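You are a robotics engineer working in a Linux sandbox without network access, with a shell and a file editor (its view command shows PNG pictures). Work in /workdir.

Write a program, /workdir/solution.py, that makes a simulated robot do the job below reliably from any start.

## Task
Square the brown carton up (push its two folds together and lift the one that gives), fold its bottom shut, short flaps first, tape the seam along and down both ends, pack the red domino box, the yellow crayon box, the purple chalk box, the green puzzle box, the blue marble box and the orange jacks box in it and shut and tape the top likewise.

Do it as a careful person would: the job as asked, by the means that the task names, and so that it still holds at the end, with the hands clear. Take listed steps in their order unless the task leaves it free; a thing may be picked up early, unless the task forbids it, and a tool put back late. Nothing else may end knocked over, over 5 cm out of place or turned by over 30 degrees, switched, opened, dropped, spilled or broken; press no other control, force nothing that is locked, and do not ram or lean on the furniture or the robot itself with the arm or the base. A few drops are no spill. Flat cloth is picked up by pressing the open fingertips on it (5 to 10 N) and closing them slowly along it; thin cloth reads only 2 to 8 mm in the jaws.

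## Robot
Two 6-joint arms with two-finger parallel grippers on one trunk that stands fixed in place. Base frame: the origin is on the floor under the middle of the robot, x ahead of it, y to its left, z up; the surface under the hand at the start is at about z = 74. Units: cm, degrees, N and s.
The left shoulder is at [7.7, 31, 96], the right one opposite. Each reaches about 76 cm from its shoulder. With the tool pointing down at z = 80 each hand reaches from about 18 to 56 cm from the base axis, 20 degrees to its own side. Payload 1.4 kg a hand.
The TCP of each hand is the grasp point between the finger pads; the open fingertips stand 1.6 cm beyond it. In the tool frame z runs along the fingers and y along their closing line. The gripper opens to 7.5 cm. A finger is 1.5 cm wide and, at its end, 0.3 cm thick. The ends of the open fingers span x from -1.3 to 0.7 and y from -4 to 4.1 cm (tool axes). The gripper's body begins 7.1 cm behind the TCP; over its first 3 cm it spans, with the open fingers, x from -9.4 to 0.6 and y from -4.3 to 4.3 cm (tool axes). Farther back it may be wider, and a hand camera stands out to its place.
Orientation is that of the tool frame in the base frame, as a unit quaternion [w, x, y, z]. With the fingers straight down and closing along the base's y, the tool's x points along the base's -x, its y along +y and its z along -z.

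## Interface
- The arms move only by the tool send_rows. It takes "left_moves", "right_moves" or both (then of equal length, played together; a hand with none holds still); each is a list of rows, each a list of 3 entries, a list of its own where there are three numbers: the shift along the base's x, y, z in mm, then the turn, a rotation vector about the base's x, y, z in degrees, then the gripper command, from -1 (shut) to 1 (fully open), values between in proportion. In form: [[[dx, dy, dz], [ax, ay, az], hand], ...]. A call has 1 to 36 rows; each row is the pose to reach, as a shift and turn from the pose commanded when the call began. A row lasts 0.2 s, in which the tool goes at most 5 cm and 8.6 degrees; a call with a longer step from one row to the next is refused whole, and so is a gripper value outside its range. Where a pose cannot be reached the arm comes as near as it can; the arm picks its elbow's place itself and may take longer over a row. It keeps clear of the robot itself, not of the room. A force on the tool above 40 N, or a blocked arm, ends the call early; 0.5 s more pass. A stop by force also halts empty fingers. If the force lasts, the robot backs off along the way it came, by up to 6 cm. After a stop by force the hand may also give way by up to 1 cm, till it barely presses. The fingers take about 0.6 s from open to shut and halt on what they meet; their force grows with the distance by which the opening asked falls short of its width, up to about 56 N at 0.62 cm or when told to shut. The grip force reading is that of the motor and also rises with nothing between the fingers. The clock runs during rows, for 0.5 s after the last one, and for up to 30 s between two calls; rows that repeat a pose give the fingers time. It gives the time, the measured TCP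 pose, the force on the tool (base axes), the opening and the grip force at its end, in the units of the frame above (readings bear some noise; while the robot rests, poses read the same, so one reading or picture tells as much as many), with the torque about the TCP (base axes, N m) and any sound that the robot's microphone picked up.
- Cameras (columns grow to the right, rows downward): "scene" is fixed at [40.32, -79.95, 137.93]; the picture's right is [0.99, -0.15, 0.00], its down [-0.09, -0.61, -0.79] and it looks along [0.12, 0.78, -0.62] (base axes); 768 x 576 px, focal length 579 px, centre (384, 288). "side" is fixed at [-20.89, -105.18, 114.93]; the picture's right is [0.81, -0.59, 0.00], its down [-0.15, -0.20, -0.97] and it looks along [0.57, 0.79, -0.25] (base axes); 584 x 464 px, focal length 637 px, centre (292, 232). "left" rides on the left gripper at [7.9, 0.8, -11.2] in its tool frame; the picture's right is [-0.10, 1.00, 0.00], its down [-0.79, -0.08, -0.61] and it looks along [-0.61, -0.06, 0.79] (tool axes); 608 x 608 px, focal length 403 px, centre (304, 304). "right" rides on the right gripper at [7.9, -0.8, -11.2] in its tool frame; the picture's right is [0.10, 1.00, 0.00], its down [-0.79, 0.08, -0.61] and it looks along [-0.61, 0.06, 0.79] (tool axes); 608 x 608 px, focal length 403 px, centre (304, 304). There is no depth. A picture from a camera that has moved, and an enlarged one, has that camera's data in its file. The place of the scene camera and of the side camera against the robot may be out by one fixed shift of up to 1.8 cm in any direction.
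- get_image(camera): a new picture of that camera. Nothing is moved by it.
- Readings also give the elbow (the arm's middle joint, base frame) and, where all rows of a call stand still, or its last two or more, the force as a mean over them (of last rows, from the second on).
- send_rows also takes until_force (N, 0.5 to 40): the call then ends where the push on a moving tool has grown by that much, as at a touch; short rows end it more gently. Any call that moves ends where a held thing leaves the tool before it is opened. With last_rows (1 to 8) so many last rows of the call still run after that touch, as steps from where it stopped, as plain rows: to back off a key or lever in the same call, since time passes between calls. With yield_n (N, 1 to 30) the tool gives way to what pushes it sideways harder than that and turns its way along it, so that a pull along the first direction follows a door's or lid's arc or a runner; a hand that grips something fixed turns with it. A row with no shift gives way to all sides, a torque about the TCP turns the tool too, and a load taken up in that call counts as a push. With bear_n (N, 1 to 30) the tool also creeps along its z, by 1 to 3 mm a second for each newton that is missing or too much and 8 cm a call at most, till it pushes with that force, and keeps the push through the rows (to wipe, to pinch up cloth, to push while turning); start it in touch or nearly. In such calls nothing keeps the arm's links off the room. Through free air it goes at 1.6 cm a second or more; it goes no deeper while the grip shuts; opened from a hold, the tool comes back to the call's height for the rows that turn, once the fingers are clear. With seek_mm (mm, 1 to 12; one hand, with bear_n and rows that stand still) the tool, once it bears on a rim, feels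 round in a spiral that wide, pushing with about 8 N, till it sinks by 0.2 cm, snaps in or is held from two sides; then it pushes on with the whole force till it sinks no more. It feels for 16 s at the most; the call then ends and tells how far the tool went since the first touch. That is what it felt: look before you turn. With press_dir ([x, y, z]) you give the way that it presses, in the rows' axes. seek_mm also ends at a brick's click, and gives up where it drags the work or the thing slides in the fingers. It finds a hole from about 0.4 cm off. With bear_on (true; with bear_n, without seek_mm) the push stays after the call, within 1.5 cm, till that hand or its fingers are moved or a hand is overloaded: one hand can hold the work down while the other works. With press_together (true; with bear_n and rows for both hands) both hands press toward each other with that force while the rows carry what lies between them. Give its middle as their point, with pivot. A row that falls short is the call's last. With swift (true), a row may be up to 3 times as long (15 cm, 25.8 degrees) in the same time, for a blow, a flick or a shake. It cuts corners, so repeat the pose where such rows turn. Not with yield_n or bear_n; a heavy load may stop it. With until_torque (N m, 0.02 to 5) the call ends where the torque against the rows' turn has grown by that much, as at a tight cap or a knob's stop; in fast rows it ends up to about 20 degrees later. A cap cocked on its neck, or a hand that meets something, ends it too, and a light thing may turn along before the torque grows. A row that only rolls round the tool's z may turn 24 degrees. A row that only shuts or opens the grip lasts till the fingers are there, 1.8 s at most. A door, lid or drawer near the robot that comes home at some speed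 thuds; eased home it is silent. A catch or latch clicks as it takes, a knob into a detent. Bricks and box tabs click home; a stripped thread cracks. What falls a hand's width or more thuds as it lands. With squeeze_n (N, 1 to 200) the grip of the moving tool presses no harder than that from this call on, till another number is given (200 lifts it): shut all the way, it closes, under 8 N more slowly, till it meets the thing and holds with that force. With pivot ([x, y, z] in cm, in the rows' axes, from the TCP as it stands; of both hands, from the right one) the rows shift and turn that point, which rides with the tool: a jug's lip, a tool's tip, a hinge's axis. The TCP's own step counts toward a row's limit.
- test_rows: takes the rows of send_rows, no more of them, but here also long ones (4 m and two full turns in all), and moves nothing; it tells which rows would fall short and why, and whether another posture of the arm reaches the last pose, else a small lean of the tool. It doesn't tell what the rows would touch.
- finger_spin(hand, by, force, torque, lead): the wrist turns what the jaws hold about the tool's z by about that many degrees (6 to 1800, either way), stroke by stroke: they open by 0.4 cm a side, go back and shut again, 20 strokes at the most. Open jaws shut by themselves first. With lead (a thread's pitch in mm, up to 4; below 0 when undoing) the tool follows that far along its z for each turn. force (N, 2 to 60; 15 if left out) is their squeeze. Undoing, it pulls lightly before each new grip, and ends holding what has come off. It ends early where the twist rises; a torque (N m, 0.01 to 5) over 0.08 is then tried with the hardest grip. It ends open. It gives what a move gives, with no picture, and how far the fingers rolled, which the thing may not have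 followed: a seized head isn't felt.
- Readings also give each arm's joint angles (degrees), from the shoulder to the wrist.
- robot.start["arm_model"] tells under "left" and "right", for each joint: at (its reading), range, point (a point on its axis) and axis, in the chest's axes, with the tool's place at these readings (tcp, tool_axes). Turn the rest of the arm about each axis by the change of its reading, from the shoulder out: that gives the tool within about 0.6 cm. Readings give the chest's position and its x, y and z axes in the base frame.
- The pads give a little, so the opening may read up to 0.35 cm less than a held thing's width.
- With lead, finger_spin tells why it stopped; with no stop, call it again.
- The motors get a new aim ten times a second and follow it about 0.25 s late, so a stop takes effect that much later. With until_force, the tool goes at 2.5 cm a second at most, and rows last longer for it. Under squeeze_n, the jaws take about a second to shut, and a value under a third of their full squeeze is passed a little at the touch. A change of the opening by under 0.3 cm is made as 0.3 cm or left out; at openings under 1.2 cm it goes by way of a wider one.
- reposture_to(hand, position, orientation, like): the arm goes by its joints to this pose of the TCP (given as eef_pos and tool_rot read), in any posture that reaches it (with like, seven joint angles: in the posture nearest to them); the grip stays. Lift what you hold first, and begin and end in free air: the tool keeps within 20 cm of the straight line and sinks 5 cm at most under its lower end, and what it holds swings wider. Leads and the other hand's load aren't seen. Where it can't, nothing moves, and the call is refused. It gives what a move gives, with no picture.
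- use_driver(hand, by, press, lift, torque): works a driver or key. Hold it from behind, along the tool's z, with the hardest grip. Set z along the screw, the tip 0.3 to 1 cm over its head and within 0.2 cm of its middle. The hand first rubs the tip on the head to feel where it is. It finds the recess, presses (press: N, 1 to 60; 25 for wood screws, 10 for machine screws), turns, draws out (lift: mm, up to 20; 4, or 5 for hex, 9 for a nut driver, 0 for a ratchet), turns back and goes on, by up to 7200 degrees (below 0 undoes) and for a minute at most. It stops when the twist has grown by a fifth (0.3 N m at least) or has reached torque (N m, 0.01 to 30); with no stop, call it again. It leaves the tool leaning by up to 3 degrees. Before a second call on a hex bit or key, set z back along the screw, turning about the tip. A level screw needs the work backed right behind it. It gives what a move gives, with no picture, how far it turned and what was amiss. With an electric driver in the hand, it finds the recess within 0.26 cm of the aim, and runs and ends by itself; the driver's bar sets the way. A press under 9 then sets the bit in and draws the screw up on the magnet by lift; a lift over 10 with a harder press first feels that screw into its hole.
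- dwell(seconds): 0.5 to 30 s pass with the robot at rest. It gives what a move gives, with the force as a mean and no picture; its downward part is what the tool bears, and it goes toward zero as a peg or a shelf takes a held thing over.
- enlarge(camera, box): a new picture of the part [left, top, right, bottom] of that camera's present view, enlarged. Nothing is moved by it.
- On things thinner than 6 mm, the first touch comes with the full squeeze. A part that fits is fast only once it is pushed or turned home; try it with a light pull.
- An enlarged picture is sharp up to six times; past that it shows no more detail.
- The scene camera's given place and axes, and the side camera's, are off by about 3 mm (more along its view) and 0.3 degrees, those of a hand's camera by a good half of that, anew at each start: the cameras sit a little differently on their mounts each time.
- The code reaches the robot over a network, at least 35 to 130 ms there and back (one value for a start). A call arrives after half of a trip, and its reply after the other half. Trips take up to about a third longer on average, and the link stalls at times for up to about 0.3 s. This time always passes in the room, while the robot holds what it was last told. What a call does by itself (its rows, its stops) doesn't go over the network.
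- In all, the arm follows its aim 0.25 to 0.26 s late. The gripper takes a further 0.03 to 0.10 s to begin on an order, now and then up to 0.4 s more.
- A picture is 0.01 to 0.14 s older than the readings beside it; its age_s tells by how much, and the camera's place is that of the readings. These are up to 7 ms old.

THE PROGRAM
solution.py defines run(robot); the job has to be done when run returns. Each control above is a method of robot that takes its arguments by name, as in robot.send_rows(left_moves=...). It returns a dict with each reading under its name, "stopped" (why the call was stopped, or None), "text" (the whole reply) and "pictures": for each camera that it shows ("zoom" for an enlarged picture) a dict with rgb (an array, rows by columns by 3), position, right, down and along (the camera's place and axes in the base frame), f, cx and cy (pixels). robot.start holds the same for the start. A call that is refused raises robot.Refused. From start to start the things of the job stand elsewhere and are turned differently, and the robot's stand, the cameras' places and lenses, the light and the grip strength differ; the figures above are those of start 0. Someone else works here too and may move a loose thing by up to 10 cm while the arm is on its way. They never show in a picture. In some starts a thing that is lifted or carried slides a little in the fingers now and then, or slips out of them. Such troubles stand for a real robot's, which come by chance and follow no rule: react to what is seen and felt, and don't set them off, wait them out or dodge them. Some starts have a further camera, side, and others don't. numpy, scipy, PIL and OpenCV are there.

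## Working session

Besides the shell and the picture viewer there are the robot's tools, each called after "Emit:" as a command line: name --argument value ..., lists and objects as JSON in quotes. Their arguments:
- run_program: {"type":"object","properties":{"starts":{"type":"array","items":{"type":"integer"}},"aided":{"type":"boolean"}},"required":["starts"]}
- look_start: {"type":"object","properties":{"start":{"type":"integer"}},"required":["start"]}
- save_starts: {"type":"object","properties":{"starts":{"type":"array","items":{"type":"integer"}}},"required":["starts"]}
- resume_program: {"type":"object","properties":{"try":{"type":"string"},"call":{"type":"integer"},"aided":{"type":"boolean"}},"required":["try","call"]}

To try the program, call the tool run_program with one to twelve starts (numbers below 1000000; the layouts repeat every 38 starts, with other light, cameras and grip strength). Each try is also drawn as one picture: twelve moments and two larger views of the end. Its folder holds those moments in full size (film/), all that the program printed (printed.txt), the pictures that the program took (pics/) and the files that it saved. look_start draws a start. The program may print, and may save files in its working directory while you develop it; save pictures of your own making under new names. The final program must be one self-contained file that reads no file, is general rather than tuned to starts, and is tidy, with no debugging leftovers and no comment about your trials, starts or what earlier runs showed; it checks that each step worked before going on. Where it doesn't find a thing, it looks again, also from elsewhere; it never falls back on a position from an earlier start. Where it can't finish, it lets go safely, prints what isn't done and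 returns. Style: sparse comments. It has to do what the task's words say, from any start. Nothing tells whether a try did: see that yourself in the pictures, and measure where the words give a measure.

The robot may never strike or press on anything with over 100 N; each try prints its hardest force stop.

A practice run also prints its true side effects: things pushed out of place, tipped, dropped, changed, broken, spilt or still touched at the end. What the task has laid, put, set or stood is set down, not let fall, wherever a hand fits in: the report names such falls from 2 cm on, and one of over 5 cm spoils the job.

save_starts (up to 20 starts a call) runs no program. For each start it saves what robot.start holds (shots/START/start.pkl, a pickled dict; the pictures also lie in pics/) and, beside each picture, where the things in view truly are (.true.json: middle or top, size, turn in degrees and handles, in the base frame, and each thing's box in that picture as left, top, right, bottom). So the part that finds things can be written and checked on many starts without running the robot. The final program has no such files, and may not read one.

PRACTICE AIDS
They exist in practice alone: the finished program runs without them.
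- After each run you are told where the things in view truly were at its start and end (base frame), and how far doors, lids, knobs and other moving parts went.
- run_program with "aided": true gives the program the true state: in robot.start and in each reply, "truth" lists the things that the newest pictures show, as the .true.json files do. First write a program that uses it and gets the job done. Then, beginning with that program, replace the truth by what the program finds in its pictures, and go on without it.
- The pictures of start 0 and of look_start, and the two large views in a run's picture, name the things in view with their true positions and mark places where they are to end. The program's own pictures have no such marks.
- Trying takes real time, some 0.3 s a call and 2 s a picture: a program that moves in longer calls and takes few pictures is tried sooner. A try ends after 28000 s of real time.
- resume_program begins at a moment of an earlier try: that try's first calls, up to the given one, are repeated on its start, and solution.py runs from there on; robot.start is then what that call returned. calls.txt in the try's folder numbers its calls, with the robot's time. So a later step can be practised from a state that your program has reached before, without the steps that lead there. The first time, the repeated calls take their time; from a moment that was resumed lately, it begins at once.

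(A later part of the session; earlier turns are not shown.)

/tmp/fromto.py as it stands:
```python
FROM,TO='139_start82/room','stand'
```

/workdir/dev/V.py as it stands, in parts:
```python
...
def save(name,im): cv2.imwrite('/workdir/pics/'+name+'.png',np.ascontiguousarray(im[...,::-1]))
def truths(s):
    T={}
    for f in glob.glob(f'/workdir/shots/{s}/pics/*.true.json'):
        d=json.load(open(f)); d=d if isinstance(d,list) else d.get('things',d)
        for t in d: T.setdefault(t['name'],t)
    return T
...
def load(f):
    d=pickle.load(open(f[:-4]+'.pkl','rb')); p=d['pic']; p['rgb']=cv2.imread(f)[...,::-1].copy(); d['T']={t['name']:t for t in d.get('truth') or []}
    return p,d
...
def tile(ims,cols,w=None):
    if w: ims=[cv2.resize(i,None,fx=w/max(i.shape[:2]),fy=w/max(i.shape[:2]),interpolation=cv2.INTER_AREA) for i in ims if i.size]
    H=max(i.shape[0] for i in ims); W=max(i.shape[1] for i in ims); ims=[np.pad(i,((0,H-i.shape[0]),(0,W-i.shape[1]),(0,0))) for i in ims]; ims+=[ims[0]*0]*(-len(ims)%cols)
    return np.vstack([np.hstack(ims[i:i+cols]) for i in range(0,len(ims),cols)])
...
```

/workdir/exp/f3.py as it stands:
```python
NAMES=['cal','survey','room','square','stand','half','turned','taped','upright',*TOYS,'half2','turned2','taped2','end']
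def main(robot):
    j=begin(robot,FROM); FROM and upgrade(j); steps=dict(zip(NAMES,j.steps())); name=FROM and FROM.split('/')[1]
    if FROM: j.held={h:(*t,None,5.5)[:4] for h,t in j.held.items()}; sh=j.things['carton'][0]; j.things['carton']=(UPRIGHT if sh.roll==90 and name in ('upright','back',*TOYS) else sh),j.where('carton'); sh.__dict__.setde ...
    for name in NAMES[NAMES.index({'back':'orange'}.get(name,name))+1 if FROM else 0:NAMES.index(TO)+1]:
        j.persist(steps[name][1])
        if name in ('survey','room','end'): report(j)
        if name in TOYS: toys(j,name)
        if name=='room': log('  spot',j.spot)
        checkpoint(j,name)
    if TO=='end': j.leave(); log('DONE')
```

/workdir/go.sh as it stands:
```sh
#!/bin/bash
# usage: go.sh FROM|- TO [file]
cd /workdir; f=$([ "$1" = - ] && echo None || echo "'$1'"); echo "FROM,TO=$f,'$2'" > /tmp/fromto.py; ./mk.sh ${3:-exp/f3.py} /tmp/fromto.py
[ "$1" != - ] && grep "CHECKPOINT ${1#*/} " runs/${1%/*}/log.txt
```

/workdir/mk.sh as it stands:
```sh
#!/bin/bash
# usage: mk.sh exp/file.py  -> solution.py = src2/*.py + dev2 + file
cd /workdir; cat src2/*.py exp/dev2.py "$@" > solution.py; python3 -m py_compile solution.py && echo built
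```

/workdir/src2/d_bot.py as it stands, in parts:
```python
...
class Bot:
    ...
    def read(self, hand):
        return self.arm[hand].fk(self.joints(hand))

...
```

```bash
cd /workdir && python - <<'E'
exec(open('dev/V.py').read())
T=truths(31) if False else None
import json
for f in sorted(glob.glob('/workdir/shots/31/pics/*.true.json')):
    d=json.load(open(f)); print(f, type(d), (list(d.keys()) if isinstance(d,dict) else len(d)))
    d=d if isinstance(d,list) else d.get('things',d)
    for t in d:
        if 'flap' not in t['name']: print('  ',{k:v for k,v in t.items() if k in('name','centre','middle','top','yaw','size')})
ims=[cv2.imread(f'/workdir/runs/142_start31/pics/000_{c}.png')[...,::-1] for c in ('scene','side')]
save('a',tile(ims,2))
E
```

```text
/workdir/shots/31/pics/000_left.true.json <class 'dict'> ['time_s', 'things']
   {'name': 'brown carton', 'centre': [47.6, 16.1, 74.2], 'size': [22.0, 9.1, 0.4], 'yaw': -39.0}
   {'name': 'red domino box', 'centre': [28.1, 31.7, 75.7], 'size': [10.0, 4.8, 3.4], 'yaw': 60.0}
   {'name': 'brown carton inside', 'top': [45.1, 13.0, 81.8], 'size': [20.8, 13.8], 'yaw': -39.0}
   {'name': 'yellow crayon box', 'centre': [47.6, 54.9, 75.1], 'size': [9.2, 5.2, 2.2], 'yaw': -134.0}
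   {'name': 'purple chalk box', 'centre': [42.7, 37.5, 75.3], 'size': [8.5, 4.5, 2.6], 'yaw': 9.0}
   {'name': 'green puzzle box', 'centre': [30.3, 53.7, 75.8], 'size': [7.5, 5.5, 3.6], 'yaw': 17.0}
   {'name': 'blue marble box', 'centre': [24.3, 42.3, 75.8], 'size': [7.0, 5.0, 3.6], 'yaw': 105.0}
   {'name': 'orange jacks box', 'centre': [38.0, 47.0, 75.5], 'size': [6.2, 4.4, 3.0], 'yaw': 27.0}
   {'name': 'brown carton left wall', 'centre': [44.9, 18.3, 74.8]}
   {'name': 'brown carton back wall', 'centre': [59.3, 6.6, 75.1]}
/workdir/shots/31/pics/000_right.true.json <class 'dict'> ['time_s', 'things']
   {'name': 'brown carton', 'centre': [47.6, 16.1, 74.2], 'size': [22.0, 9.1, 0.4], 'yaw': -39.0}
   {'name': 'red domino box', 'centre': [28.1, 31.7, 75.7], 'size': [10.0, 4.8, 3.4], 'yaw': 60.0}
   {'name': 'brown carton inside', 'top': [45.1, 13.0, 81.8], 'size': [20.8, 13.8], 'yaw': -39.0}
   {'name': 'yellow crayon box', 'centre': [47.6, 54.9, 75.1], 'size': [9.2, 5.2, 2.2], 'yaw': -134.0}
   {'name': 'purple chalk box', 'centre': [42.7, 37.5, 75.3], 'size': [8.5, 4.5, 2.6], 'yaw': 9.0}
   {'name': 'green puzzle box', 'centre': [30.3, 53.7, 75.8], 'size': [7.5, 5.5, 3.6], 'yaw': 17.0}
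   {'name': 'blue marble box', 'centre': [24.3, 42.3, 75.8], 'size': [7.0, 5.0, 3.6], 'yaw': 105.0}
   {'name': 'orange jacks box', 'centre': [38.0, 47.0, 75.5], 'size': [6.2, 4.4, 3.0], 'yaw': 27.0}
   {'name': 'brown carton left wall', 'centre': [44.9, 18.3, 74.8]}
   {'name': 'brown carton back wall', 'centre': [59.3, 6.6, 75.1]}
/workdir/shots/31/pics/000_scene.true.json <class 'dict'> ['time_s', 'things']
   {'name': 'brown carton', 'centre': [47.6, 16.1, 74.2], 'size': [22.0, 9.1, 0.4], 'yaw': -39.0}
   {'name': 'red domino box', 'centre': [28.1, 31.7, 75.7], 'size': [10.0, 4.8, 3.4], 'yaw': 60.0}
   {'name': 'brown carton inside', 'top': [45.1, 13.0, 81.8], 'size': [20.8, 13.8], 'yaw': -39.0}
   {'name': 'yellow crayon box', 'centre': [47.6, 54.9, 75.1], 'size': [9.2, 5.2, 2.2], 'yaw': -134.0}
   {'name': 'purple chalk box', 'centre': [42.7, 37.5, 75.3], 'size': [8.5, 4.5, 2.6], 'yaw': 9.0}
   {'name': 'green puzzle box', 'centre': [30.3, 53.7, 75.8], 'size': [7.5, 5.5, 3.6], 'yaw': 17.0}
   {'name': 'blue marble box', 'centre': [24.3, 42.3, 75.8], 'size': [7.0, 5.0, 3.6], 'yaw': 105.0}
   {'name': 'orange jacks box', 'centre': [38.0, 47.0, 75.5], 'size': [6.2, 4.4, 3.0], 'yaw': 27.0}
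   {'name': 'brown carton left wall', 'centre': [44.9, 18.3, 74.8]}
   {'name': 'brown carton back wall', 'centre': [59.3, 6.6, 75.1]}
/workdir/shots/31/pics/000_side.true.json <class 'dict'> ['time_s', 'things']
   {'name': 'brown carton', 'centre': [47.6, 16.1, 74.2], 'size': [22.0, 9.1, 0.4], 'yaw': -39.0}
   {'name': 'red domino box', 'centre': [28.1, 31.7, 75.7], 'size': [10.0, 4.8, 3.4], 'yaw': 60.0}
   {'name': 'brown carton inside', 'top': [45.1, 13.0, 81.8], 'size': [20.8, 13.8], 'yaw': -39.0}
   {'name': 'yellow crayon box', 'centre': [47.6, 54.9, 75.1], 'size': [9.2, 5.2, 2.2], 'yaw': -134.0}
   {'name': 'purple chalk box', 'centre': [42.7, 37.5, 75.3], 'size': [8.5, 4.5, 2.6], 'yaw': 9.0}
   {'name': 'green puzzle box', 'centre': [30.3, 53.7, 75.8], 'size': [7.5, 5.5, 3.6], 'yaw': 17.0}
   {'name': 'blue marble box', 'centre': [24.3, 42.3, 75.8], 'size': [7.0, 5.0, 3.6], 'yaw': 105.0}
   {'name': 'orange jacks box', 'centre': [38.0, 47.0, 75.5], 'size': [6.2, 4.4, 3.0], 'yaw': 27.0}
   {'name': 'brown carton left wall', 'centre': [44.9, 18.3, 74.8]}
   {'name': 'brown carton back wall', 'centre': [59.3, 6.6, 75.1]}
```

View /workdir/pics/a.png

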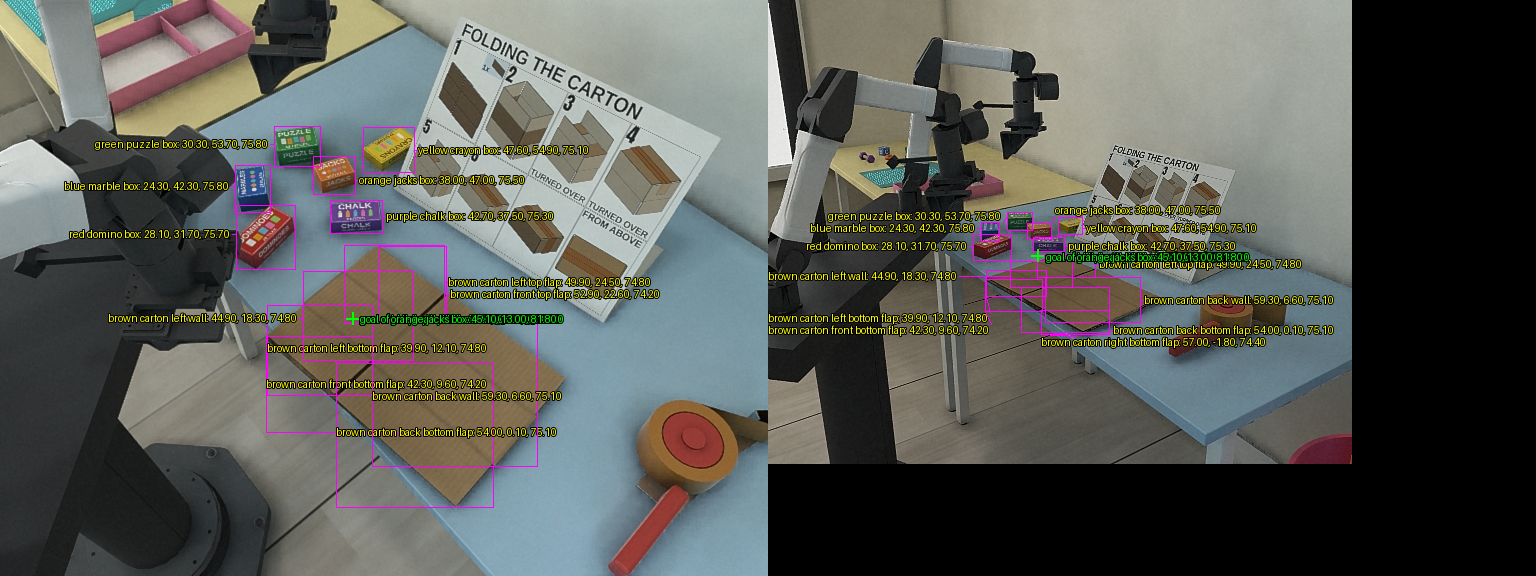

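```bash
cd /workdir && ./go.sh - end
```

```text
built
```

Emit:
run_program --starts '[89,90,91,92,93,94,95,96,97,98]' --aided true

```text
start 89: the program ran to its end; ended at 834 s after 530 calls; force stops 0; side effects: none; picture: runs/143_start89/film.png
truly, at the start (base frame, cm): brown carton middle [43.5, -9.5, 74.2], turned -90.0 degrees; red domino box middle [33.8, 9.5, 75.7], turned -163.0 degrees; brown carton inside top [39.5, -9.5, 81.8], turned -90.0 degrees; yellow crayon box middle [47.8, 13.5, 75.1], turned -128.0 degrees; purple chalk box middle [62.7, 25.8, 75.3], turned -54.0 degrees; green puzzle box middle [60.8, 9.8, 75.8], turned -80.0 degrees; blue marble box middle [43.4, 25.0, 75.8], turned -143.0 degrees; orange jacks box middle [53.0, 33.1, 75.5], turned -38.0 degrees; brown carton left bottom flap middle [35.5, -6.0, 74.8], turned to 0.0 degrees (shut 90.0, open 0.0); brown carton front bottom flap middle [35.1, -9.5, 74.2], turned to 0.0 degrees (shut 90.0, open 0.0); brown carton left wall middle [43.5, -6.0, 74.8], turned to 2.0 degrees (shut 90.0, open 0.0); brown carton back bottom flap middle [35.1, -24.5, 75.1], turned to 0.0 degrees (shut 90.0, open 0.0); brown carton back wall middle [43.5, -24.5, 75.1], turned to 178.0 degrees (shut 90.0, open 0.0); pink gift tray middle [45.0, 67.8, 76.5], turned -90.0 degrees; brown carton left top flap middle [51.5, -6.0, 74.8], turned to 0.0 degrees (shut 90.0, open 0.0); brown carton front top flap middle [51.9, -9.5, 74.2], turned to 0.0 degrees (shut 90.0, open 0.0)
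truly, at the end (base frame, cm): brown carton middle [47.7, -19.3, 86.1], turned 40.0 degrees; red domino box middle [33.8, 9.5, 75.7], turned -163.0 degrees; brown carton inside top [42.8, -13.3, 90.1], turned 40.0 degrees; yellow crayon box middle [47.8, 13.5, 75.1], turned -128.0 degrees; purple chalk box middle [62.7, 25.8, 75.3], turned -54.0 degrees; green puzzle box middle [60.8, 9.8, 75.8], turned -80.0 degrees; blue marble box middle [43.4, 25.0, 75.8], turned -143.0 degrees; orange jacks box middle [53.0, 33.1, 75.5], turned -38.0 degrees; brown carton right wall middle [51.4, -6.3, 86.1], turned to 90.6 degrees (shut 90.0, open 0.0); brown carton right bottom flap middle [48.5, -8.8, 90.3], turned to 89.9 degrees (shut 90.0, open 0.0); brown carton right top flap middle [51.4, -6.3, 78.2], turned to 0.0 degrees (shut 90.0, open 0.0); brown carton left wall middle [34.1, -20.5, 86.1], turned to 90.6 degrees (shut 90.0, open 0.0); brown carton back bottom flap middle [40.2, -10.5, 90.7], turned to 90.3 degrees (shut 90.0, open 0.0); brown carton front bottom flap middle [45.3, -16.3, 90.7], turned to 90.2 degrees (shut 90.0, open 0.0); brown carton left bottom flap middle [37.0, -18.1, 90.3], turned to 89.9 degrees (shut 90.0, open 0.0); brown carton back wall middle [37.8, -7.5, 86.1], turned to 89.4 degrees (shut 90.0, open 0.0)
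truly, parts that move: brown carton left bottom flap turns from 90 (shut) to 0 (open) degrees: 0 at the start, 0 to 124.7 on the way, 89.9 at the end; brown carton front bottom flap turns from 90 (shut) to 0 (open) degrees: 0 at the start, -1.4 to 90.3 on the way, 90.2 at the end; brown carton left wall turns from 90 (shut) to 0 (open) degrees: 2 at the start, 2 to 135 on the way, 90.6 at the end; brown carton back bottom flap turns from 90 (shut) to 0 (open) degrees: 0 at the start, -1.3 to 90.3 on the way, 90.3 at the end; brown carton back wall turns from 90 (shut) to 0 (open) degrees: 178 at the start, 45 to 178 on the way, 89.4 at the end; brown carton left top flap turns from 90 (shut) to 0 (open) degrees: 0 at the start, 0 to 0 on the way, -0 at the end; brown carton front top flap turns from 90 (shut) to 0 (open) degrees: 0 at the start, -0.6 to 1.1 on the way, -0.2 at the end; brown carton back top flap turns from 90 (shut) to 0 (open) degrees: 0 at the start, -1.2 to 15.3 on the way, 3.7 at the end

start 90: the program ran to its end; ended at 2107 s after 1403 calls; force stops 1, the hardest at 40 N; side effects: none; picture: runs/143_start90/film.png
truly, at the start (base frame, cm): brown carton middle [34.5, -6.5, 74.2], turned -81.0 degrees; red domino box middle [48.1, 13.4, 75.7], turned -73.0 degrees; brown carton inside top [30.6, -7.2, 81.8], turned -81.0 degrees; yellow crayon box middle [54.1, 25.5, 75.1], turned 74.0 degrees; purple chalk box middle [60.7, 13.2, 75.3], turned 53.0 degrees; green puzzle box middle [43.3, 31.1, 75.8], turned -124.0 degrees; blue marble box middle [30.3, 32.9, 75.8], turned -112.0 degrees; orange jacks box middle [38.4, 12.3, 75.5], turned -64.0 degrees; brown carton front bottom flap middle [26.3, -7.9, 74.2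], turned to 0.0 degrees (shut 90.0, open 0.0); brown carton left wall middle [34.0, -3.0, 74.8], turned to 2.0 degrees (shut 90.0, open 0.0); brown carton left bottom flap middle [26.1, -4.3, 74.8], turned to 0.0 degrees (shut 90.0, open 0.0); brown carton back wall middle [36.9, -21.3, 75.1], turned to 178.0 degrees (shut 90.0, open 0.0); brown carton back bottom flap middle [28.7, -22.7, 75.1], turned to 0.0 degrees (shut 90.0, open 0.0); brown carton front top flap middle [42.8, -5.2, 74.2], turned to 0.0 degrees (shut 90.0, open 0.0); brown carton left top flap middle [41.8, -1.8, 74.8], turned to 0.0 degrees (shut 90.0, open 0.0); brown carton right wall middle [37.5, -24.8, 74.4], turned to 2.0 degrees (shut 90.0, open 0.0)
truly, at the end (base frame, cm): brown carton middle [50.5, -13.5, 78.7], turned -93.0 degrees; red domino box middle [39.4, -17.9, 76.4], turned 85.0 degrees; brown carton inside top [42.9, -13.1, 74.8], turned -93.0 degrees; yellow crayon box middle [46.1, -18.5, 75.8], turned -96.0 degrees; purple chalk box middle [45.7, -9.3, 76.0], turned 88.0 degrees; green puzzle box middle [39.0, -8.6, 76.5], turned -92.0 degrees; orange jacks box middle [39.8, -13.6, 79.7], turned -92.0 degrees; brown carton left top flap middle [43.3, -5.8, 82.9], turned to 90.0 degrees (shut 90.0, open 0.0); brown carton left wall middle [43.4, -2.0, 78.7], turned to 89.6 degrees (shut 90.0, open 0.0); brown carton back top flap middle [39.0, -13.0, 83.3], turned to 90.1 degrees (shut 90.0, open 0.0); brown carton back wall middle [35.2, -12.8, 78.7], turned to 90.4 degrees (shut 90.0, open 0.0); brown carton left bottom flap middle [43.3, -5.8, 74.5], turned to 89.7 degrees (shut 90.0, open 0.0); brown carton front top flap middle [46.7, -13.3, 83.3], turned to 90.3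 degrees (shut 90.0, open 0.0); brown carton back bottom flap middle [39.0, -13.0, 74.2], turned to 90.0 degrees (shut 90.0, open 0.0); brown carton right top flap middle [42.5, -20.5, 82.9], turned to 90.0 degrees (shut 90.0, open 0.0)
truly, parts that move: brown carton front bottom flap turns from 90 (shut) to 0 (open) degrees: 0 at the start, -1.1 to 90.3 on the way, 90 at the end; brown carton left wall turns from 90 (shut) to 0 (open) degrees: 2 at the start, 2 to 135 on the way, 89.6 at the end; brown carton left bottom flap turns from 90 (shut) to 0 (open) degrees: 0 at the start, 0 to 120.6 on the way, 89.7 at the end; brown carton back wall turns from 90 (shut) to 0 (open) degrees: 178 at the start, 45 to 178 on the way, 90.4 at the end; brown carton back bottom flap turns from 90 (shut) to 0 (open) degrees: 0 at the start, -1.1 to 90.3 on the way, 90 at the end; brown carton front top flap turns from 90 (shut) to 0 (open) degrees: 0 at the start, -1.3 to 90.3 on the way, 90.3 at the end; brown carton left top flap turns from 90 (shut) to 0 (open) degrees: 0 at the start, 0 to 125.8 on the way, 90 at the end; brown carton right wall turns from 90 (shut) to 0 (open) degrees: 2 at the start, 2 to 135 on the way, 89.6 at the end

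start 91: the program ran to its end; ended at 2149 s after 1434 calls; force stops 0; side effects: none; picture: runs/143_start91/film.png
truly, at the start (base frame, cm): brown carton middle [42.1, -15.7, 74.2], turned -101.0 degrees; red domino box middle [31.0, 5.3, 75.7], turned -123.0 degrees; brown carton inside top [38.2, -14.9, 81.8], turned -101.0 degrees; yellow crayon box middle [62.0, 21.7, 75.1], turned -86.0 degrees; purple chalk box middle [54.5, 20.3, 75.3], turned -86.0 degrees; green puzzle box middle [51.7, 31.1, 75.8], turned 15.0 degrees; blue marble box middle [36.1, 29.5, 75.8], turned 80.0 degrees; orange jacks box middle [48.0, 2.3, 75.5], turned 115.0 degrees; brown carton front bottom flap middle [33.9, -14.0, 74.2], turned to 0.0 degrees (shut 90.0, open 0.0); brown carton left bottom flap middle [35.0, -10.7, 74.8], turned to 0.0 degrees (shut 90.0, open 0.0); brown carton left wall middle [42.8, -12.2, 74.8], turned to 2.0 degrees (shut 90.0, open 0.0); brown carton back bottom flap middle [30.9, -28.7, 75.1], turned to 0.0 degrees (shut 90.0, open 0.0); brown carton back wall middle [39.2, -30.4, 75.1], turned to 178.0 degrees (shut 90.0, open 0.0); brown carton left top flap middle [50.6, -13.8, 74.8], turned to 0.0 degrees (shut 90.0, open 0.0); brown carton right bottom flap middle [30.6, -32.2, 74.4], turned to -0.0 degrees (shut 90.0, open 0.0); brown carton front top flap middle [50.3, -17.3, 74.2], turned to 0.0 degrees (shut 90.0, open 0.0)
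truly, at the end (base frame, cm): brown carton middle [51.1, -13.5, 78.7], turned -93.0 degrees; red domino box middle [39.7, -17.2, 76.4], turned 85.0 degrees; brown carton inside top [43.5, -13.1, 74.8], turned -93.0 degrees; yellow crayon box middle [46.4, -18.0, 75.8], turned 84.0 degrees; purple chalk box middle [46.3, -8.9, 76.0], turned -94.0 degrees; green puzzle box middle [40.0, -7.8, 76.5], turned 92.0 degrees; blue marble box middle [46.7, -13.7, 78.9], turned 88.0 degrees; orange jacks box middle [40.3, -13.3, 79.7], turned 87.0 degrees; brown carton left top flap middle [43.7, -5.6, 82.9], turned to 90.0 degrees (shut 90.0, open 0.0); brown carton left wall middle [44.0, -1.8, 78.7], turned to 91.2 degrees (shut 90.0, open 0.0); brown carton back top flap middle [39.6, -12.6, 83.3], turned to 90.1 degrees (shut 90.0, open 0.0); brown carton back wall middle [35.8, -12.4, 78.7], turned to 88.8 degrees (shut 90.0, open 0.0); brown carton left bottom flap middle [43.7, -5.6, 74.5], turned to 89.7 degrees (shut 90.0, open 0.0); brown carton front top flap middle [47.3, -13.3, 83.3], turned to 90.3 degrees (shut 90.0, open 0.0); brown carton back bottom flap middle [39.6, -12.6, 74.2], turned to 90.0 degrees (shut 90.0, open 0.0); brown carton right top flap middle [43.2, -20.3, 82.9], turned to 90.0 degrees (shut 90.0, open 0.0)
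truly, parts that move: brown carton front bottom flap turns from 90 (shut) to 0 (open) degrees: 0 at the start, -1.3 to 90.3 on the way, 90 at the end; brown carton left bottom flap turns from 90 (shut) to 0 (open) degrees: 0 at the start, 0 to 123.3 on the way, 89.7 at the end; brown carton left wall turns from 90 (shut) to 0 (open) degrees: 2 at the start, 2 to 135 on the way, 91.2 at the end; brown carton back bottom flap turns from 90 (shut) to 0 (open) degrees: 0 at the start, -2 to 90.3 on the way, 90 at the end; brown carton back wall turns from 90 (shut) to 0 (open) degrees: 178 at the start, 45 to 178 on the way, 88.8 at the end; brown carton left top flap turns from 90 (shut) to 0 (open) degrees: 0 at the start, 0 to 124.2 on the way, 90 at the end; brown carton right bottom flap turns from 90 (shut) to 0 (open) degrees: -0 at the start, -0 to 124.4 on the way, 89.7 at the end; brown carton front top flap turns from 90 (shut) to 0 (open) degrees: 0 at the start, -11.4 to 90.3 on the way, 90.3 at the end

start 92: the program ran to its end; ended at 2206 s after 1464 calls; force stops 0; side effects: none; picture: runs/143_start92/film.png
truly, at the start (base frame, cm): brown carton middle [27.4, -19.6, 74.2], turned -81.0 degrees; red domino box middle [30.2, 3.6, 75.7], turned 127.0 degrees; brown carton inside top [23.5, -20.2, 81.8], turned -81.0 degrees; yellow crayon box middle [26.0, 18.4, 75.1], turned -28.0 degrees; purple chalk box middle [56.8, 9.6, 75.3], turned 17.0 degrees; green puzzle box middle [56.1, 28.6, 75.8], turned 104.0 degrees; blue marble box middle [42.8, 15.6, 75.8], turned -76.0 degrees; orange jacks box middle [35.1, 32.0, 75.5], turned 172.0 degrees; brown carton left wall middle [26.8, -16.1, 74.8], turned to 2.0 degrees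 (shut 90.0, open 0.0); brown carton left bottom flap middle [18.9, -17.4, 74.8], turned to 0.0 degrees (shut 90.0, open 0.0); brown carton left top flap middle [34.7, -14.9, 74.8], turned to 0.0 degrees (shut 90.0, open 0.0); brown carton front bottom flap middle [19.1, -20.9, 74.2], turned to 0.0 degrees (shut 90.0, open 0.0); brown carton front top flap middle [35.7, -18.3, 74.2], turned to 0.0 degrees (shut 90.0, open 0.0); pink gift tray middle [40.0, 62.8, 76.5], turned -90.0 degrees; brown carton back wall middle [29.8, -34.4, 75.1], turned to 178.0 degrees (shut 90.0, open 0.0); brown carton back bottom flap middle [21.5, -35.7, 75.1], turned to 0.0 degrees (shut 90.0, open 0.0)
truly, at the end (base frame, cm): brown carton middle [49.6, -13.4, 78.7], turned -91.0 degrees; red domino box middle [38.8, -18.0, 76.4], turned 87.0 degrees; brown carton inside top [41.9, -13.4, 74.8], turned -91.0 degrees; yellow crayon box middle [45.3, -18.3, 75.8], turned -93.0 degrees; purple chalk box middle [44.7, -9.1, 76.0], turned 91.0 degrees; green puzzle box middle [37.7, -8.6, 76.5], turned -89.0 degrees; blue marble box middle [45.5, -14.0, 78.9], turned -87.0 degrees; orange jacks box middle [38.9, -13.4, 79.7], turned -90.0 degrees; brown carton left top flap middle [41.9, -5.9, 82.9], turned to 90.0 degrees (shut 90.0, open 0.0); brown carton left wall middle [42.0, -2.1, 78.7], turned to 90.8 degrees (shut 90.0, open 0.0); brown carton back top flap middle [38.1, -13.1, 83.3], turned to 90.1 degrees (shut 90.0, open 0.0); brown carton back wall middle [34.2, -13.0, 78.7], turned to 89.2 degrees (shut 90.0, open 0.0); brown carton left bottom flap middle [41.9, -5.9, 74.5], turned to 89.7 degrees (shut 90.0, open 0.0); brown carton front top flap middle [45.8, -13.4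, 83.3], turned to 90.3 degrees (shut 90.0, open 0.0); brown carton back bottom flap middle [38.1, -13.1, 74.2], turned to 90.0 degrees (shut 90.0, open 0.0); red tape gun middle [41.3, -60.8, 76.9], turned 20.0 degrees
truly, parts that move: brown carton left wall turns from 90 (shut) to 0 (open) degrees: 2 at the start, 2 to 135 on the way, 90.8 at the end; brown carton left bottom flap turns from 90 (shut) to 0 (open) degrees: 0 at the start, 0 to 122.1 on the way, 89.7 at the end; brown carton left top flap turns from 90 (shut) to 0 (open) degrees: 0 at the start, 0 to 122.1 on the way, 90 at the end; brown carton front bottom flap turns from 90 (shut) to 0 (open) degrees: 0 at the start, -1.5 to 90.3 on the way, 90 at the end; brown carton front top flap turns from 90 (shut) to 0 (open) degrees: 0 at the start, -12.2 to 90.3 on the way, 90.3 at the end; brown carton back wall turns from 90 (shut) to 0 (open) degrees: 178 at the start, 54.6 to 178 on the way, 89.2 at the end; brown carton back bottom flap turns from 90 (shut) to 0 (open) degrees: 0 at the start, -0.6 to 90.3 on the way, 90 at the end; brown carton right bottom flap turns from 90 (shut) to 0 (open) degrees: -0 at the start, -0 to 120.9 on the way, 89.7 at the end

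start 93: the program ran to its end; ended at 2391 s after 1560 calls; force stops 0; side effects: none; picture: runs/143_start93/film.png
truly, at the start (base frame, cm): brown carton middle [49.2, -17.6, 74.2], turned -95.0 degrees; red domino box middle [43.0, 3.4, 75.7], turned 163.0 degrees; brown carton inside top [45.3, -17.3, 81.8], turned -95.0 degrees; yellow crayon box middle [39.2, 26.2, 75.1], turned -10.0 degrees; purple chalk box middle [72.4, 8.5, 75.3], turned -113.0 degrees; green puzzle box middle [57.0, 26.0, 75.8], turned 12.0 degrees; blue marble box middle [52.5, 16.2, 75.8], turned 175.0 degrees; orange jacks box middle [72.2, 19.3, 75.5], turned -147.0 degrees; brown carton front bottom flap middle [40.8, -16.9, 74.2], turned to 0.0 degrees (shut 90.0, open 0.0); brown carton left bottom flap middle [41.5, -13.4, 74.8], turned to 0.0 degrees (shut 90.0, open 0.0); brown carton back bottom flap middle [39.6, -31.8, 75.1], turned to 0.0 degrees (shut 90.0, open 0.0); brown carton left wall middle [49.5, -14.1, 74.8], turned to 2.0 degrees (shut 90.0, open 0.0); brown carton right bottom flap middle [39.7, -35.4, 74.4], turned to -0.0 degrees (shut 90.0, open 0.0); brown carton back wall middle [48.0, -32.5, 75.1], turned to 178.0 degrees (shut 90.0, open 0.0); brown carton right wall middle [47.7, -36.0, 74.4], turned to 2.0 degrees (shut 90.0, open 0.0); brown carton left top flap middle [57.5, -14.7, 74.8], turned to 0.0 degrees (shut 90.0, open 0.0)
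truly, at the end (base frame, cm): brown carton middle [52.1, -13.0, 78.7], turned -91.0 degrees; red domino box middle [39.9, -17.3, 76.4], turned 94.0 degrees; brown carton inside top [44.4, -12.9, 74.8], turned -91.0 degrees; yellow crayon box middle [47.5, -17.6, 75.8], turned -91.0 degrees; purple chalk box middle [46.8, -7.8, 76.1], turned -87.0 degrees; green puzzle box middle [41.4, -7.7, 76.5], turned 89.0 degrees; blue marble box middle [47.6, -14.2, 78.9], turned -90.0 degrees; orange jacks box middle [41.1, -13.9, 79.7], turned -88.0 degrees; brown carton right top flap middle [44.2, -20.4, 82.9], turned to 90.0 degrees (shut 90.0, open 0.0); brown carton right wall middle [44.2, -24.2, 78.7], turned to 88.6 degrees (shut 90.0, open 0.0); brown carton back top flap middle [40.5, -13.1, 83.3], turned to 90.1 degrees (shut 90.0, open 0.0); brown carton right bottom flap middle [44.2, -20.4, 74.5], turned to 89.7 degrees (shut 90.0, open 0.0); brown carton back wall middle [36.7, -13.1, 78.7], turned to 91.4 degrees (shut 90.0, open 0.0); brown carton front top flap middle [48.3, -12.9, 83.3], turned to 90.3 degrees (shut 90.0, open 0.0); brown carton back bottom flap middle [40.5, -13.1, 74.2], turned to 90.0 degrees (shut 90.0, open 0.0); red tape gun middle [64.4, -55.7, 76.9], turned -5.0 degrees
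truly, parts that move: brown carton front bottom flap turns from 90 (shut) to 0 (open) degrees: 0 at the start, -1.2 to 90.3 on the way, 90 at the end; brown carton left bottom flap turns from 90 (shut) to 0 (open) degrees: 0 at the start, 0 to 121.7 on the way, 89.7 at the end; brown carton back bottom flap turns from 90 (shut) to 0 (open) degrees: 0 at the start, -2.1 to 90.3 on the way, 90 at the end; brown carton left wall turns from 90 (shut) to 0 (open) degrees: 2 at the start, 2 to 135 on the way, 88.6 at the end; brown carton right bottom flap turns from 90 (shut) to 0 (open) degrees: -0 at the start, -0 to 128.1 on the way, 89.7 at the end; brown carton back wall turns from 90 (shut) to 0 (open) degrees: 178 at the start, 45 to 178 on the way, 91.4 at the end; brown carton right wall turns from 90 (shut) to 0 (open) degrees: 2 at the start, 2 to 135 on the way, 88.6 at the end; brown carton left top flap turns from 90 (shut) to 0 (open) degrees: 0 at the start, -1.3 to 126.2 on the way, 90 at the end

start 94: the program ran to its end; ended at 2133 s after 1364 calls; force stops 0; side effects: none; picture: runs/143_start94/film.png
truly, at the start (base frame, cm): red domino box middle [36.9, 8.9, 75.7], turned 11.0 degrees; brown carton inside top [50.5, -14.1, 81.8], turned -116.0 degrees; yellow crayon box middle [64.1, 3.6, 75.1], turned -106.0 degrees; purple chalk box middle [70.1, 20.6, 75.3], turned 112.0 degrees; green puzzle box middle [44.7, 19.1, 75.8], turned 168.0 degrees; blue marble box middle [48.8, 10.5, 75.8], turned 167.0 degrees; orange jacks box middle [54.8, 24.7, 75.5], turned 96.0 degrees; pink gift tray middle [50.0, 62.8, 76.5], turned -90.0 degrees; brown carton back bottom flap middle [39.8, -25.5, 75.1], turned to 0.0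 degrees (shut 90.0, open 0.0); brown carton right bottom flap middle [38.6, -28.9, 74.4], turned to -0.0 degrees (shut 90.0, open 0.0); brown carton front bottom flap middle [46.5, -12.1, 74.2], turned to 0.0 degrees (shut 90.0, open 0.0); brown carton left bottom flap middle [48.4, -9.2, 74.8], turned to 0.0 degrees (shut 90.0, open 0.0); brown carton back wall middle [47.3, -29.3, 75.1], turned to 178.0 degrees (shut 90.0, open 0.0); brown carton right wall middle [45.7, -32.4, 74.4], turned to 2.0 degrees (shut 90.0, open 0.0); brown carton left wall middle [55.6, -12.7, 74.8], turned to 2.0 degrees (shut 90.0, open 0.0); brown carton back top flap middle [54.8, -33.0, 75.1], turned to 0.0 degrees (shut 90.0, open 0.0)
truly, at the end (base frame, cm): brown carton middle [49.8, -13.6, 78.7], turned -91.0 degrees; red domino box middle [39.2, -17.8, 76.4], turned -93.0 degrees; brown carton inside top [42.2, -13.5, 74.8], turned -91.0 degrees; yellow crayon box middle [45.7, -18.3, 75.8], turned 86.0 degrees; purple chalk box middle [44.7, -9.2, 76.0], turned -92.0 degrees; green puzzle box middle [38.1, -8.9, 76.5], turned 88.0 degrees; blue marble box middle [45.8, -14.2, 78.9], turned -88.0 degrees; orange jacks box middle [39.0, -13.4, 79.7], turned 93.0 degrees; brown carton right wall middle [42.0, -24.3, 78.7], turned to 92.4 degrees (shut 90.0, open 0.0); red tape gun middle [52.2, -53.7, 76.9], turned 26.0 degrees; brown carton right top flap middle [42.2, -20.5, 82.9], turned to 90.0 degrees (shut 90.0, open 0.0); brown carton right bottom flap middle [42.2, -20.5, 74.5], turned to 89.7 degrees (shut 90.0, open 0.0); brown carton back top flap middle [38.3, -12.7, 83.3], turned to 90.1 degrees (shut 90.0, open 0.0); brown carton back wall middle [34.5, -12.7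, 78.7], turned to 87.6 degrees (shut 90.0, open 0.0)
truly, parts that move: brown carton back bottom flap turns from 90 (shut) to 0 (open) degrees: 0 at the start, -0.6 to 90.3 on the way, 90 at the end; brown carton right bottom flap turns from 90 (shut) to 0 (open) degrees: -0 at the start, -0 to 123.3 on the way, 89.7 at the end; brown carton front bottom flap turns from 90 (shut) to 0 (open) degrees: 0 at the start, -1.5 to 90.3 on the way, 90 at the end; brown carton left bottom flap turns from 90 (shut) to 0 (open) degrees: 0 at the start, 0 to 123.6 on the way, 89.7 at the end; brown carton back wall turns from 90 (shut) to 0 (open) degrees: 178 at the start, 55.6 to 178 on the way, 87.6 at the end; brown carton right wall turns from 90 (shut) to 0 (open) degrees: 2 at the start, 2 to 135 on the way, 92.4 at the end; brown carton left wall turns from 90 (shut) to 0 (open) degrees: 2 at the start, 2 to 135 on the way, 92.4 at the end; brown carton back top flap turns from 90 (shut) to 0 (open) degrees: 0 at the start, -1.4 to 90.3 on the way, 90.1 at the end

start 95: the program ran to its end; ended at 510 s after 313 calls; force stops 0; side effects: none; picture: runs/143_start95/film.png
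truly, at the start (base frame, cm): brown carton middle [38.5, -14.5, 74.2], turned -90.0 degrees; red domino box middle [23.8, 4.0, 75.7], turned -91.0 degrees; brown carton inside top [34.5, -14.5, 81.8], turned -90.0 degrees; yellow crayon box middle [47.3, 26.9, 75.1], turned -8.0 degrees; purple chalk box middle [51.4, 13.3, 75.3], turned 60.0 degrees; green puzzle box middle [36.5, 20.7, 75.8], turned -26.0 degrees; blue marble box middle [26.1, 26.2, 75.8], turned 46.0 degrees; orange jacks box middle [40.6, 7.5, 75.5], turned 161.0 degrees; brown carton left wall middle [38.5, -11.0, 74.8], turned to 2.0 degrees (shut 90.0, open 0.0); brown carton front bottom flap middle [30.1, -14.5, 74.2], turned to 0.0 degrees (shut 90.0, open 0.0); brown carton left bottom flap middle [30.5, -11.0, 74.8], turned to 0.0 degrees (shut 90.0, open 0.0); brown carton back wall middle [38.5, -29.5, 75.1], turned to 178.0 degrees (shut 90.0, open 0.0); brown carton back bottom flap middle [30.1, -29.5, 75.1], turned to 0.0 degrees (shut 90.0, open 0.0); brown carton front top flap middle [46.9, -14.5, 74.2], turned to 0.0 degrees (shut 90.0, open 0.0); brown carton left top flap middle [46.5, -11.0, 74.8], turned to 0.0 degrees (shut 90.0, open 0.0); brown carton right wall middle [38.5, -33.0, 74.4], turned to 2.0 degrees (shut 90.0, open 0.0)
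truly, at the end (base frame, cm): brown carton middle [38.5, -14.5, 74.2], turned -90.0 degrees; red domino box middle [23.8, 4.0, 75.7], turned -91.0 degrees; brown carton inside top [34.5, -14.5, 81.8], turned -90.0 degrees; yellow crayon box middle [47.3, 26.9, 75.1], turned -8.0 degrees; purple chalk box middle [51.4, 13.3, 75.3], turned 60.0 degrees; green puzzle box middle [36.5, 20.7, 75.8], turned -26.0 degrees; blue marble box middle [26.1, 26.2, 75.8], turned 46.0 degrees; orange jacks box middle [40.6, 7.5, 75.5], turned 161.0 degrees; brown carton back bottom flap middle [30.1, -29.5, 75.1], turned to 0.0 degrees (shut 90.0, open 0.0); brown carton right bottom flap middle [30.5, -33.0, 74.4], turned to -0.0 degrees (shut 90.0, open 0.0); brown carton back wall middle [38.5, -29.5, 75.1], turned to 178.0 degrees (shut 90.0, open 0.0); brown carton right wall middle [38.5, -33.0, 74.4], turned to 2.0 degrees (shut 90.0, open 0.0); brown carton front bottom flap middle [30.1, -14.5, 74.2], turned to 0.0 degrees (shut 90.0, open 0.0); brown carton left bottom flap middle [30.5, -11.0, 74.8], turned to 0.0 degrees (shut 90.0, open 0.0); brown carton left wall middle [38.5, -11.0, 74.8], turned to 2.0 degrees (shut 90.0, open 0.0); brown carton back top flap middle [46.9, -29.5, 75.1], turned to 0.0 degrees (shut 90.0, open 0.0)
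truly, parts that move: brown carton left wall turns from 90 (shut) to 0 (open) degrees: 2 at the start, 2 to 2 on the way, 2 at the end; brown carton front bottom flap turns from 90 (shut) to 0 (open) degrees: 0 at the start, 0 to 0 on the way, 0 at the end; brown carton left bottom flap turns from 90 (shut) to 0 (open) degrees: 0 at the start, 0 to 0 on the way, 0 at the end; brown carton back wall turns from 90 (shut) to 0 (open) degrees: 178 at the start, 178 to 178 on the way, 178 at the end; brown carton back bottom flap turns from 90 (shut) to 0 (open) degrees: 0 at the start, 0 to 0 on the way, 0 at the end; brown carton front top flap turns from 90 (shut) to 0 (open) degrees: 0 at the start, 0 to 0 on the way, 0 at the end; brown carton left top flap turns from 90 (shut) to 0 (open) degrees: 0 at the start, 0 to 0 on the way, 0 at the end; brown carton right wall turns from 90 (shut) to 0 (open) degrees: 2 at the start, 2 to 2 on the way, 2 at the end

start 96: the program ran to its end; ended at 2209 s after 1243 calls; force stops 0; side effects: none; picture: runs/143_start96/film.png
truly, at the start (base frame, cm): brown carton middle [42.0, -14.9, 74.2], turned -32.0 degrees; red domino box middle [63.9, 12.6, 75.7], turned 111.0 degrees; brown carton inside top [39.9, -18.3, 81.8], turned -32.0 degrees; yellow crayon box middle [34.0, 7.2, 75.1], turned -60.0 degrees; purple chalk box middle [52.7, 3.3, 75.3], turned 135.0 degrees; green puzzle box middle [51.4, 15.1, 75.8], turned 90.0 degrees; blue marble box middle [31.6, 20.2, 75.8], turned -82.0 degrees; orange jacks box middle [51.4, 26.1, 75.5], turned 147.0 degrees; brown carton left bottom flap middle [34.8, -19.9, 74.8], turned to 0.0 degrees (shut 90.0, open 0.0); brown carton front bottom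 flap middle [37.6, -22.1, 74.2], turned to 0.0 degrees (shut 90.0, open 0.0); brown carton left wall middle [39.0, -13.1, 74.8], turned to 2.0 degrees (shut 90.0, open 0.0); brown carton left top flap middle [43.2, -6.3, 74.8], turned to 0.0 degrees (shut 90.0, open 0.0); brown carton front top flap middle [46.4, -7.8, 74.2], turned to 0.0 degrees (shut 90.0, open 0.0); brown carton back bottom flap middle [50.4, -29.9, 75.1], turned to 0.0 degrees (shut 90.0, open 0.0); pink gift tray middle [45.0, 62.8, 76.5], turned -90.0 degrees; brown carton back wall middle [54.8, -22.8, 75.1], turned to 178.0 degrees (shut 90.0, open 0.0)
truly, at the end (base frame, cm): brown carton middle [37.0, -2.3, 86.1], turned -82.0 degrees; red domino box middle [63.9, 12.6, 75.7], turned 111.0 degrees; brown carton inside top [44.6, -1.3, 90.1], turned -82.0 degrees; yellow crayon box middle [30.5, 31.6, 75.1], turned 20.0 degrees; purple chalk box middle [39.8, 12.1, 75.3], turned -171.0 degrees; green puzzle box middle [51.4, 15.1, 75.8], turned 90.0 degrees; blue marble box middle [31.6, 20.2, 75.8], turned -82.0 degrees; orange jacks box middle [51.4, 26.1, 75.5], turned 147.0 degrees; brown carton right bottom flap middle [46.1, -13.1, 94.1], turned to 0.5 degrees (shut 90.0, open 0.0); brown carton left bottom flap middle [43.3, 6.9, 93.5], turned to 34.5 degrees (shut 90.0, open 0.0); brown carton front bottom flap middle [36.9, -2.3, 94.5], turned to -1.5 degrees (shut 90.0, open 0.0); brown carton right wall middle [46.1, -13.2, 86.1], turned to 83.9 degrees (shut 90.0, open 0.0); brown carton back bottom flap middle [52.4, -1.8, 94.5], turned to -1.3 degrees (shut 90.0, open 0.0); brown carton left wall middle [43.2, 9.0, 86.1], turned to 83.9 degrees (shut 90.0, open 0.0);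 brown carton back wall middle [52.3, -1.8, 86.1], turned to 96.1 degrees (shut 90.0, open 0.0); brown carton right top flap middle [46.1, -13.2, 78.2], turned to 0.0 degrees (shut 90.0, open 0.0)
truly, parts that move: brown carton left bottom flap turns from 90 (shut) to 0 (open) degrees: 0 at the start, 0 to 70.9 on the way, 34.5 at the end; brown carton front bottom flap turns from 90 (shut) to 0 (open) degrees: 0 at the start, -9.1 to 0 on the way, -1.5 at the end; brown carton left wall turns from 90 (shut) to 0 (open) degrees: 2 at the start, 2 to 135 on the way, 83.9 at the end; brown carton left top flap turns from 90 (shut) to 0 (open) degrees: 0 at the start, 0 to 0.7 on the way, 0.7 at the end; brown carton front top flap turns from 90 (shut) to 0 (open) degrees: 0 at the start, -0.4 to 1.3 on the way, -0 at the end; brown carton back bottom flap turns from 90 (shut) to 0 (open) degrees: 0 at the start, -8 to 1.5 on the way, -1.3 at the end; brown carton back wall turns from 90 (shut) to 0 (open) degrees: 178 at the start, 45 to 178 on the way, 96.1 at the end; brown carton back top flap turns from 90 (shut) to 0 (open) degrees: 0 at the start, 0 to 1.4 on the way, 1.1 at the end

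start 97: the program ran to its end; ended at 1987 s after 1340 calls; force stops 0; side effects: none; picture: runs/143_start97/film.png
truly, at the start (base frame, cm): brown carton middle [48.5, -4.5, 74.2], turned -90.0 degrees; red domino box middle [34.6, 12.3, 75.7], turned 7.0 degrees; brown carton inside top [44.5, -4.5, 81.8], turned -90.0 degrees; yellow crayon box middle [50.0, 15.4, 75.1], turned 163.0 degrees; purple chalk box middle [66.4, 17.4, 75.3], turned 67.0 degrees; green puzzle box middle [61.0, 29.3, 75.8], turned -37.0 degrees; blue marble box middle [38.6, 22.1, 75.8], turned 28.0 degrees; orange jacks box middle [50.6, 37.6, 75.5], turned -176.0 degrees; brown carton left bottom flap middle [40.5, -1.0, 74.8], turned to 0.0 degrees (shut 90.0, open 0.0); brown carton front bottom flap middle [40.1, -4.5, 74.2], turned to 0.0 degrees (shut 90.0, open 0.0); brown carton back bottom flap middle [40.1, -19.5, 75.1], turned to 0.0 degrees (shut 90.0, open 0.0); brown carton left wall middle [48.5, -1.0, 74.8], turned to 2.0 degrees (shut 90.0, open 0.0); brown carton right bottom flap middle [40.5, -23.0, 74.4], turned to -0.0 degrees (shut 90.0, open 0.0); pink gift tray middle [50.0, 72.8, 76.5], turned -90.0 degrees; brown carton back wall middle [48.5, -19.5, 75.1], turned to 178.0 degrees (shut 90.0, open 0.0); brown carton right wall middle [48.5, -23.0, 74.4], turned to 2.0 degrees (shut 90.0, open 0.0)
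truly, at the end (base frame, cm): brown carton middle [50.9, -12.7, 78.7], turned -88.0 degrees; red domino box middle [39.9, -17.4, 76.4], turned -89.0 degrees; brown carton inside top [43.3, -13.0, 74.8], turned -88.0 degrees; yellow crayon box middle [46.7, -17.6, 75.8], turned 87.0 degrees; purple chalk box middle [45.9, -8.5, 76.0], turned 94.0 degrees; green puzzle box middle [39.1, -8.2, 76.5], turned 92.0 degrees; blue marble box middle [47.0, -13.2, 78.9], turned 93.0 degrees; orange jacks box middle [40.5, -13.1, 79.7], turned -88.0 degrees; brown carton left top flap middle [42.9, -5.5, 82.9], turned to 90.0 degrees (shut 90.0, open 0.0); brown carton left wall middle [42.8, -1.7, 78.7], turned to 91.1 degrees (shut 90.0, open 0.0); brown carton back top flap middle [39.4, -12.8, 83.3], turned to 90.1 degrees (shut 90.0, open 0.0); brown carton left bottom flap middle [42.9, -5.5, 74.5], turned to 89.7 degrees (shut 90.0, open 0.0); brown carton back wall middle [35.6, -13.0, 78.7], turned to 88.9 degrees (shut 90.0, open 0.0); brown carton front top flap middle [47.1, -12.9, 83.3], turned to 90.3 degrees (shut 90.0, open 0.0); brown carton back bottom flap middle [39.4, -12.8, 74.2], turned to 90.0 degrees (shut 90.0, open 0.0); brown carton right top flap middle [43.6, -20.2, 82.9], turned to 90.0 degrees (shut 90.0, open 0.0)
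truly, parts that move: brown carton left bottom flap turns from 90 (shut) to 0 (open) degrees: 0 at the start, 0 to 122.6 on the way, 89.7 at the end; brown carton front bottom flap turns from 90 (shut) to 0 (open) degrees: 0 at the start, -1.5 to 90.3 on the way, 90 at the end; brown carton back bottom flap turns from 90 (shut) to 0 (open) degrees: 0 at the start, -1.2 to 90.3 on the way, 90 at the end; brown carton left wall turns from 90 (shut) to 0 (open) degrees: 2 at the start, 2 to 135 on the way, 91.1 at the end; brown carton right bottom flap turns from 90 (shut) to 0 (open) degrees: -0 at the start, -0 to 123.8 on the way, 89.7 at the end; brown carton back wall turns from 90 (shut) to 0 (open) degrees: 178 at the start, 45 to 178 on the way, 88.9 at the end; brown carton right wall turns from 90 (shut) to 0 (open) degrees: 2 at the start, 2 to 135 on the way, 91.1 at the end; brown carton left top flap turns from 90 (shut) to 0 (open) degrees: 0 at the start, -0.3 to 125.2 on the way, 90 at the end

start 98: the program ran to its end; ended at 2194 s after 1427 calls; force stops 0; side effects: none; picture: runs/143_start98/film.png
truly, at the start (base frame, cm): brown carton middle [44.2, -18.0, 74.2], turned -92.0 degrees; red domino box middle [42.9, 25.5, 75.7], turned 156.0 degrees; brown carton inside top [40.3, -17.9, 81.8], turned -92.0 degrees; yellow crayon box middle [49.2, 6.4, 75.1], turned -82.0 degrees; purple chalk box middle [65.9, 9.0, 75.3], turned 145.0 degrees; green puzzle box middle [38.2, 4.4, 75.8], turned 165.0 degrees; blue marble box middle [60.9, 23.8, 75.8], turned -178.0 degrees; orange jacks box middle [35.9, 14.1, 75.5], turned -81.0 degrees; brown carton left bottom flap middle [36.4, -14.3, 74.8], turned to 0.0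 degrees (shut 90.0, open 0.0); brown carton front bottom flap middle [35.9, -17.8, 74.2], turned to 0.0 degrees (shut 90.0, open 0.0); brown carton left wall middle [44.3, -14.5, 74.8], turned to 2.0 degrees (shut 90.0, open 0.0); brown carton back bottom flap middle [35.4, -32.7, 75.1], turned to 0.0 degrees (shut 90.0, open 0.0); brown carton left top flap middle [52.3, -14.7, 74.8], turned to 0.0 degrees (shut 90.0, open 0.0); brown carton right bottom flap middle [35.7, -36.3, 74.4], turned to -0.0 degrees (shut 90.0, open 0.0); brown carton back wall middle [43.8, -33.0, 75.1], turned to 178.0 degrees (shut 90.0, open 0.0); brown carton front top flap middle [52.6, -18.2, 74.2], turned to 0.0 degrees (shut 90.0, open 0.0)
truly, at the end (base frame, cm): brown carton middle [50.0, -13.6, 78.7], turned -93.0 degrees; red domino box middle [38.8, -17.1, 76.4], turned 84.0 degrees; brown carton inside top [42.3, -13.2, 74.8], turned -93.0 degrees; yellow crayon box middle [45.6, -17.8, 75.8], turned 85.0 degrees; purple chalk box middle [45.5, -8.8, 76.0], turned -95.0 degrees; green puzzle box middle [38.9, -7.9, 76.5], turned 87.0 degrees; blue marble box middle [45.6, -13.6, 78.9], turned -90.0 degrees; orange jacks box middle [39.0, -12.8, 79.7], turned -93.0 degrees; brown carton left top flap middle [42.6, -5.5, 82.9], turned to 90.0 degrees (shut 90.0, open 0.0); brown carton left wall middle [43.0, -1.7, 78.7], turned to 92.4 degrees (shut 90.0, open 0.0); brown carton back top flap middle [38.5, -12.3, 83.3], turned to 90.1 degrees (shut 90.0, open 0.0); brown carton back wall middle [34.7, -12.1, 78.7], turned to 87.6 degrees (shut 90.0, open 0.0); brown carton left bottom flap middle [42.6, -5.5, 74.5], turned to 89.7 degrees (shut 90.0, open 0.0); brown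 carton front top flap middle [46.2, -13.4, 83.3], turned to 90.3 degrees (shut 90.0, open 0.0); brown carton back bottom flap middle [38.5, -12.3, 74.2], turned to 90.0 degrees (shut 90.0, open 0.0); brown carton right top flap middle [42.1, -20.2, 82.9], turned to 90.0 degrees (shut 90.0, open 0.0)
truly, parts that move: brown carton left bottom flap turns from 90 (shut) to 0 (open) degrees: 0 at the start, 0 to 123.6 on the way, 89.7 at the end; brown carton front bottom flap turns from 90 (shut) to 0 (open) degrees: 0 at the start, -1.5 to 90.3 on the way, 90 at the end; brown carton left wall turns from 90 (shut) to 0 (open) degrees: 2 at the start, 2 to 135 on the way, 92.4 at the end; brown carton back bottom flap turns from 90 (shut) to 0 (open) degrees: 0 at the start, -2 to 90.3 on the way, 90 at the end; brown carton left top flap turns from 90 (shut) to 0 (open) degrees: 0 at the start, 0 to 125.8 on the way, 90 at the end; brown carton right bottom flap turns from 90 (shut) to 0 (open) degrees: -0 at the start, -0 to 123.5 on the way, 89.7 at the end; brown carton back wall turns from 90 (shut) to 0 (open) degrees: 178 at the start, 55 to 178 on the way, 87.6 at the end; brown carton front top flap turns from 90 (shut) to 0 (open) degrees: 0 at the start, -11.9 to 90.3 on the way, 90.3 at the end
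```

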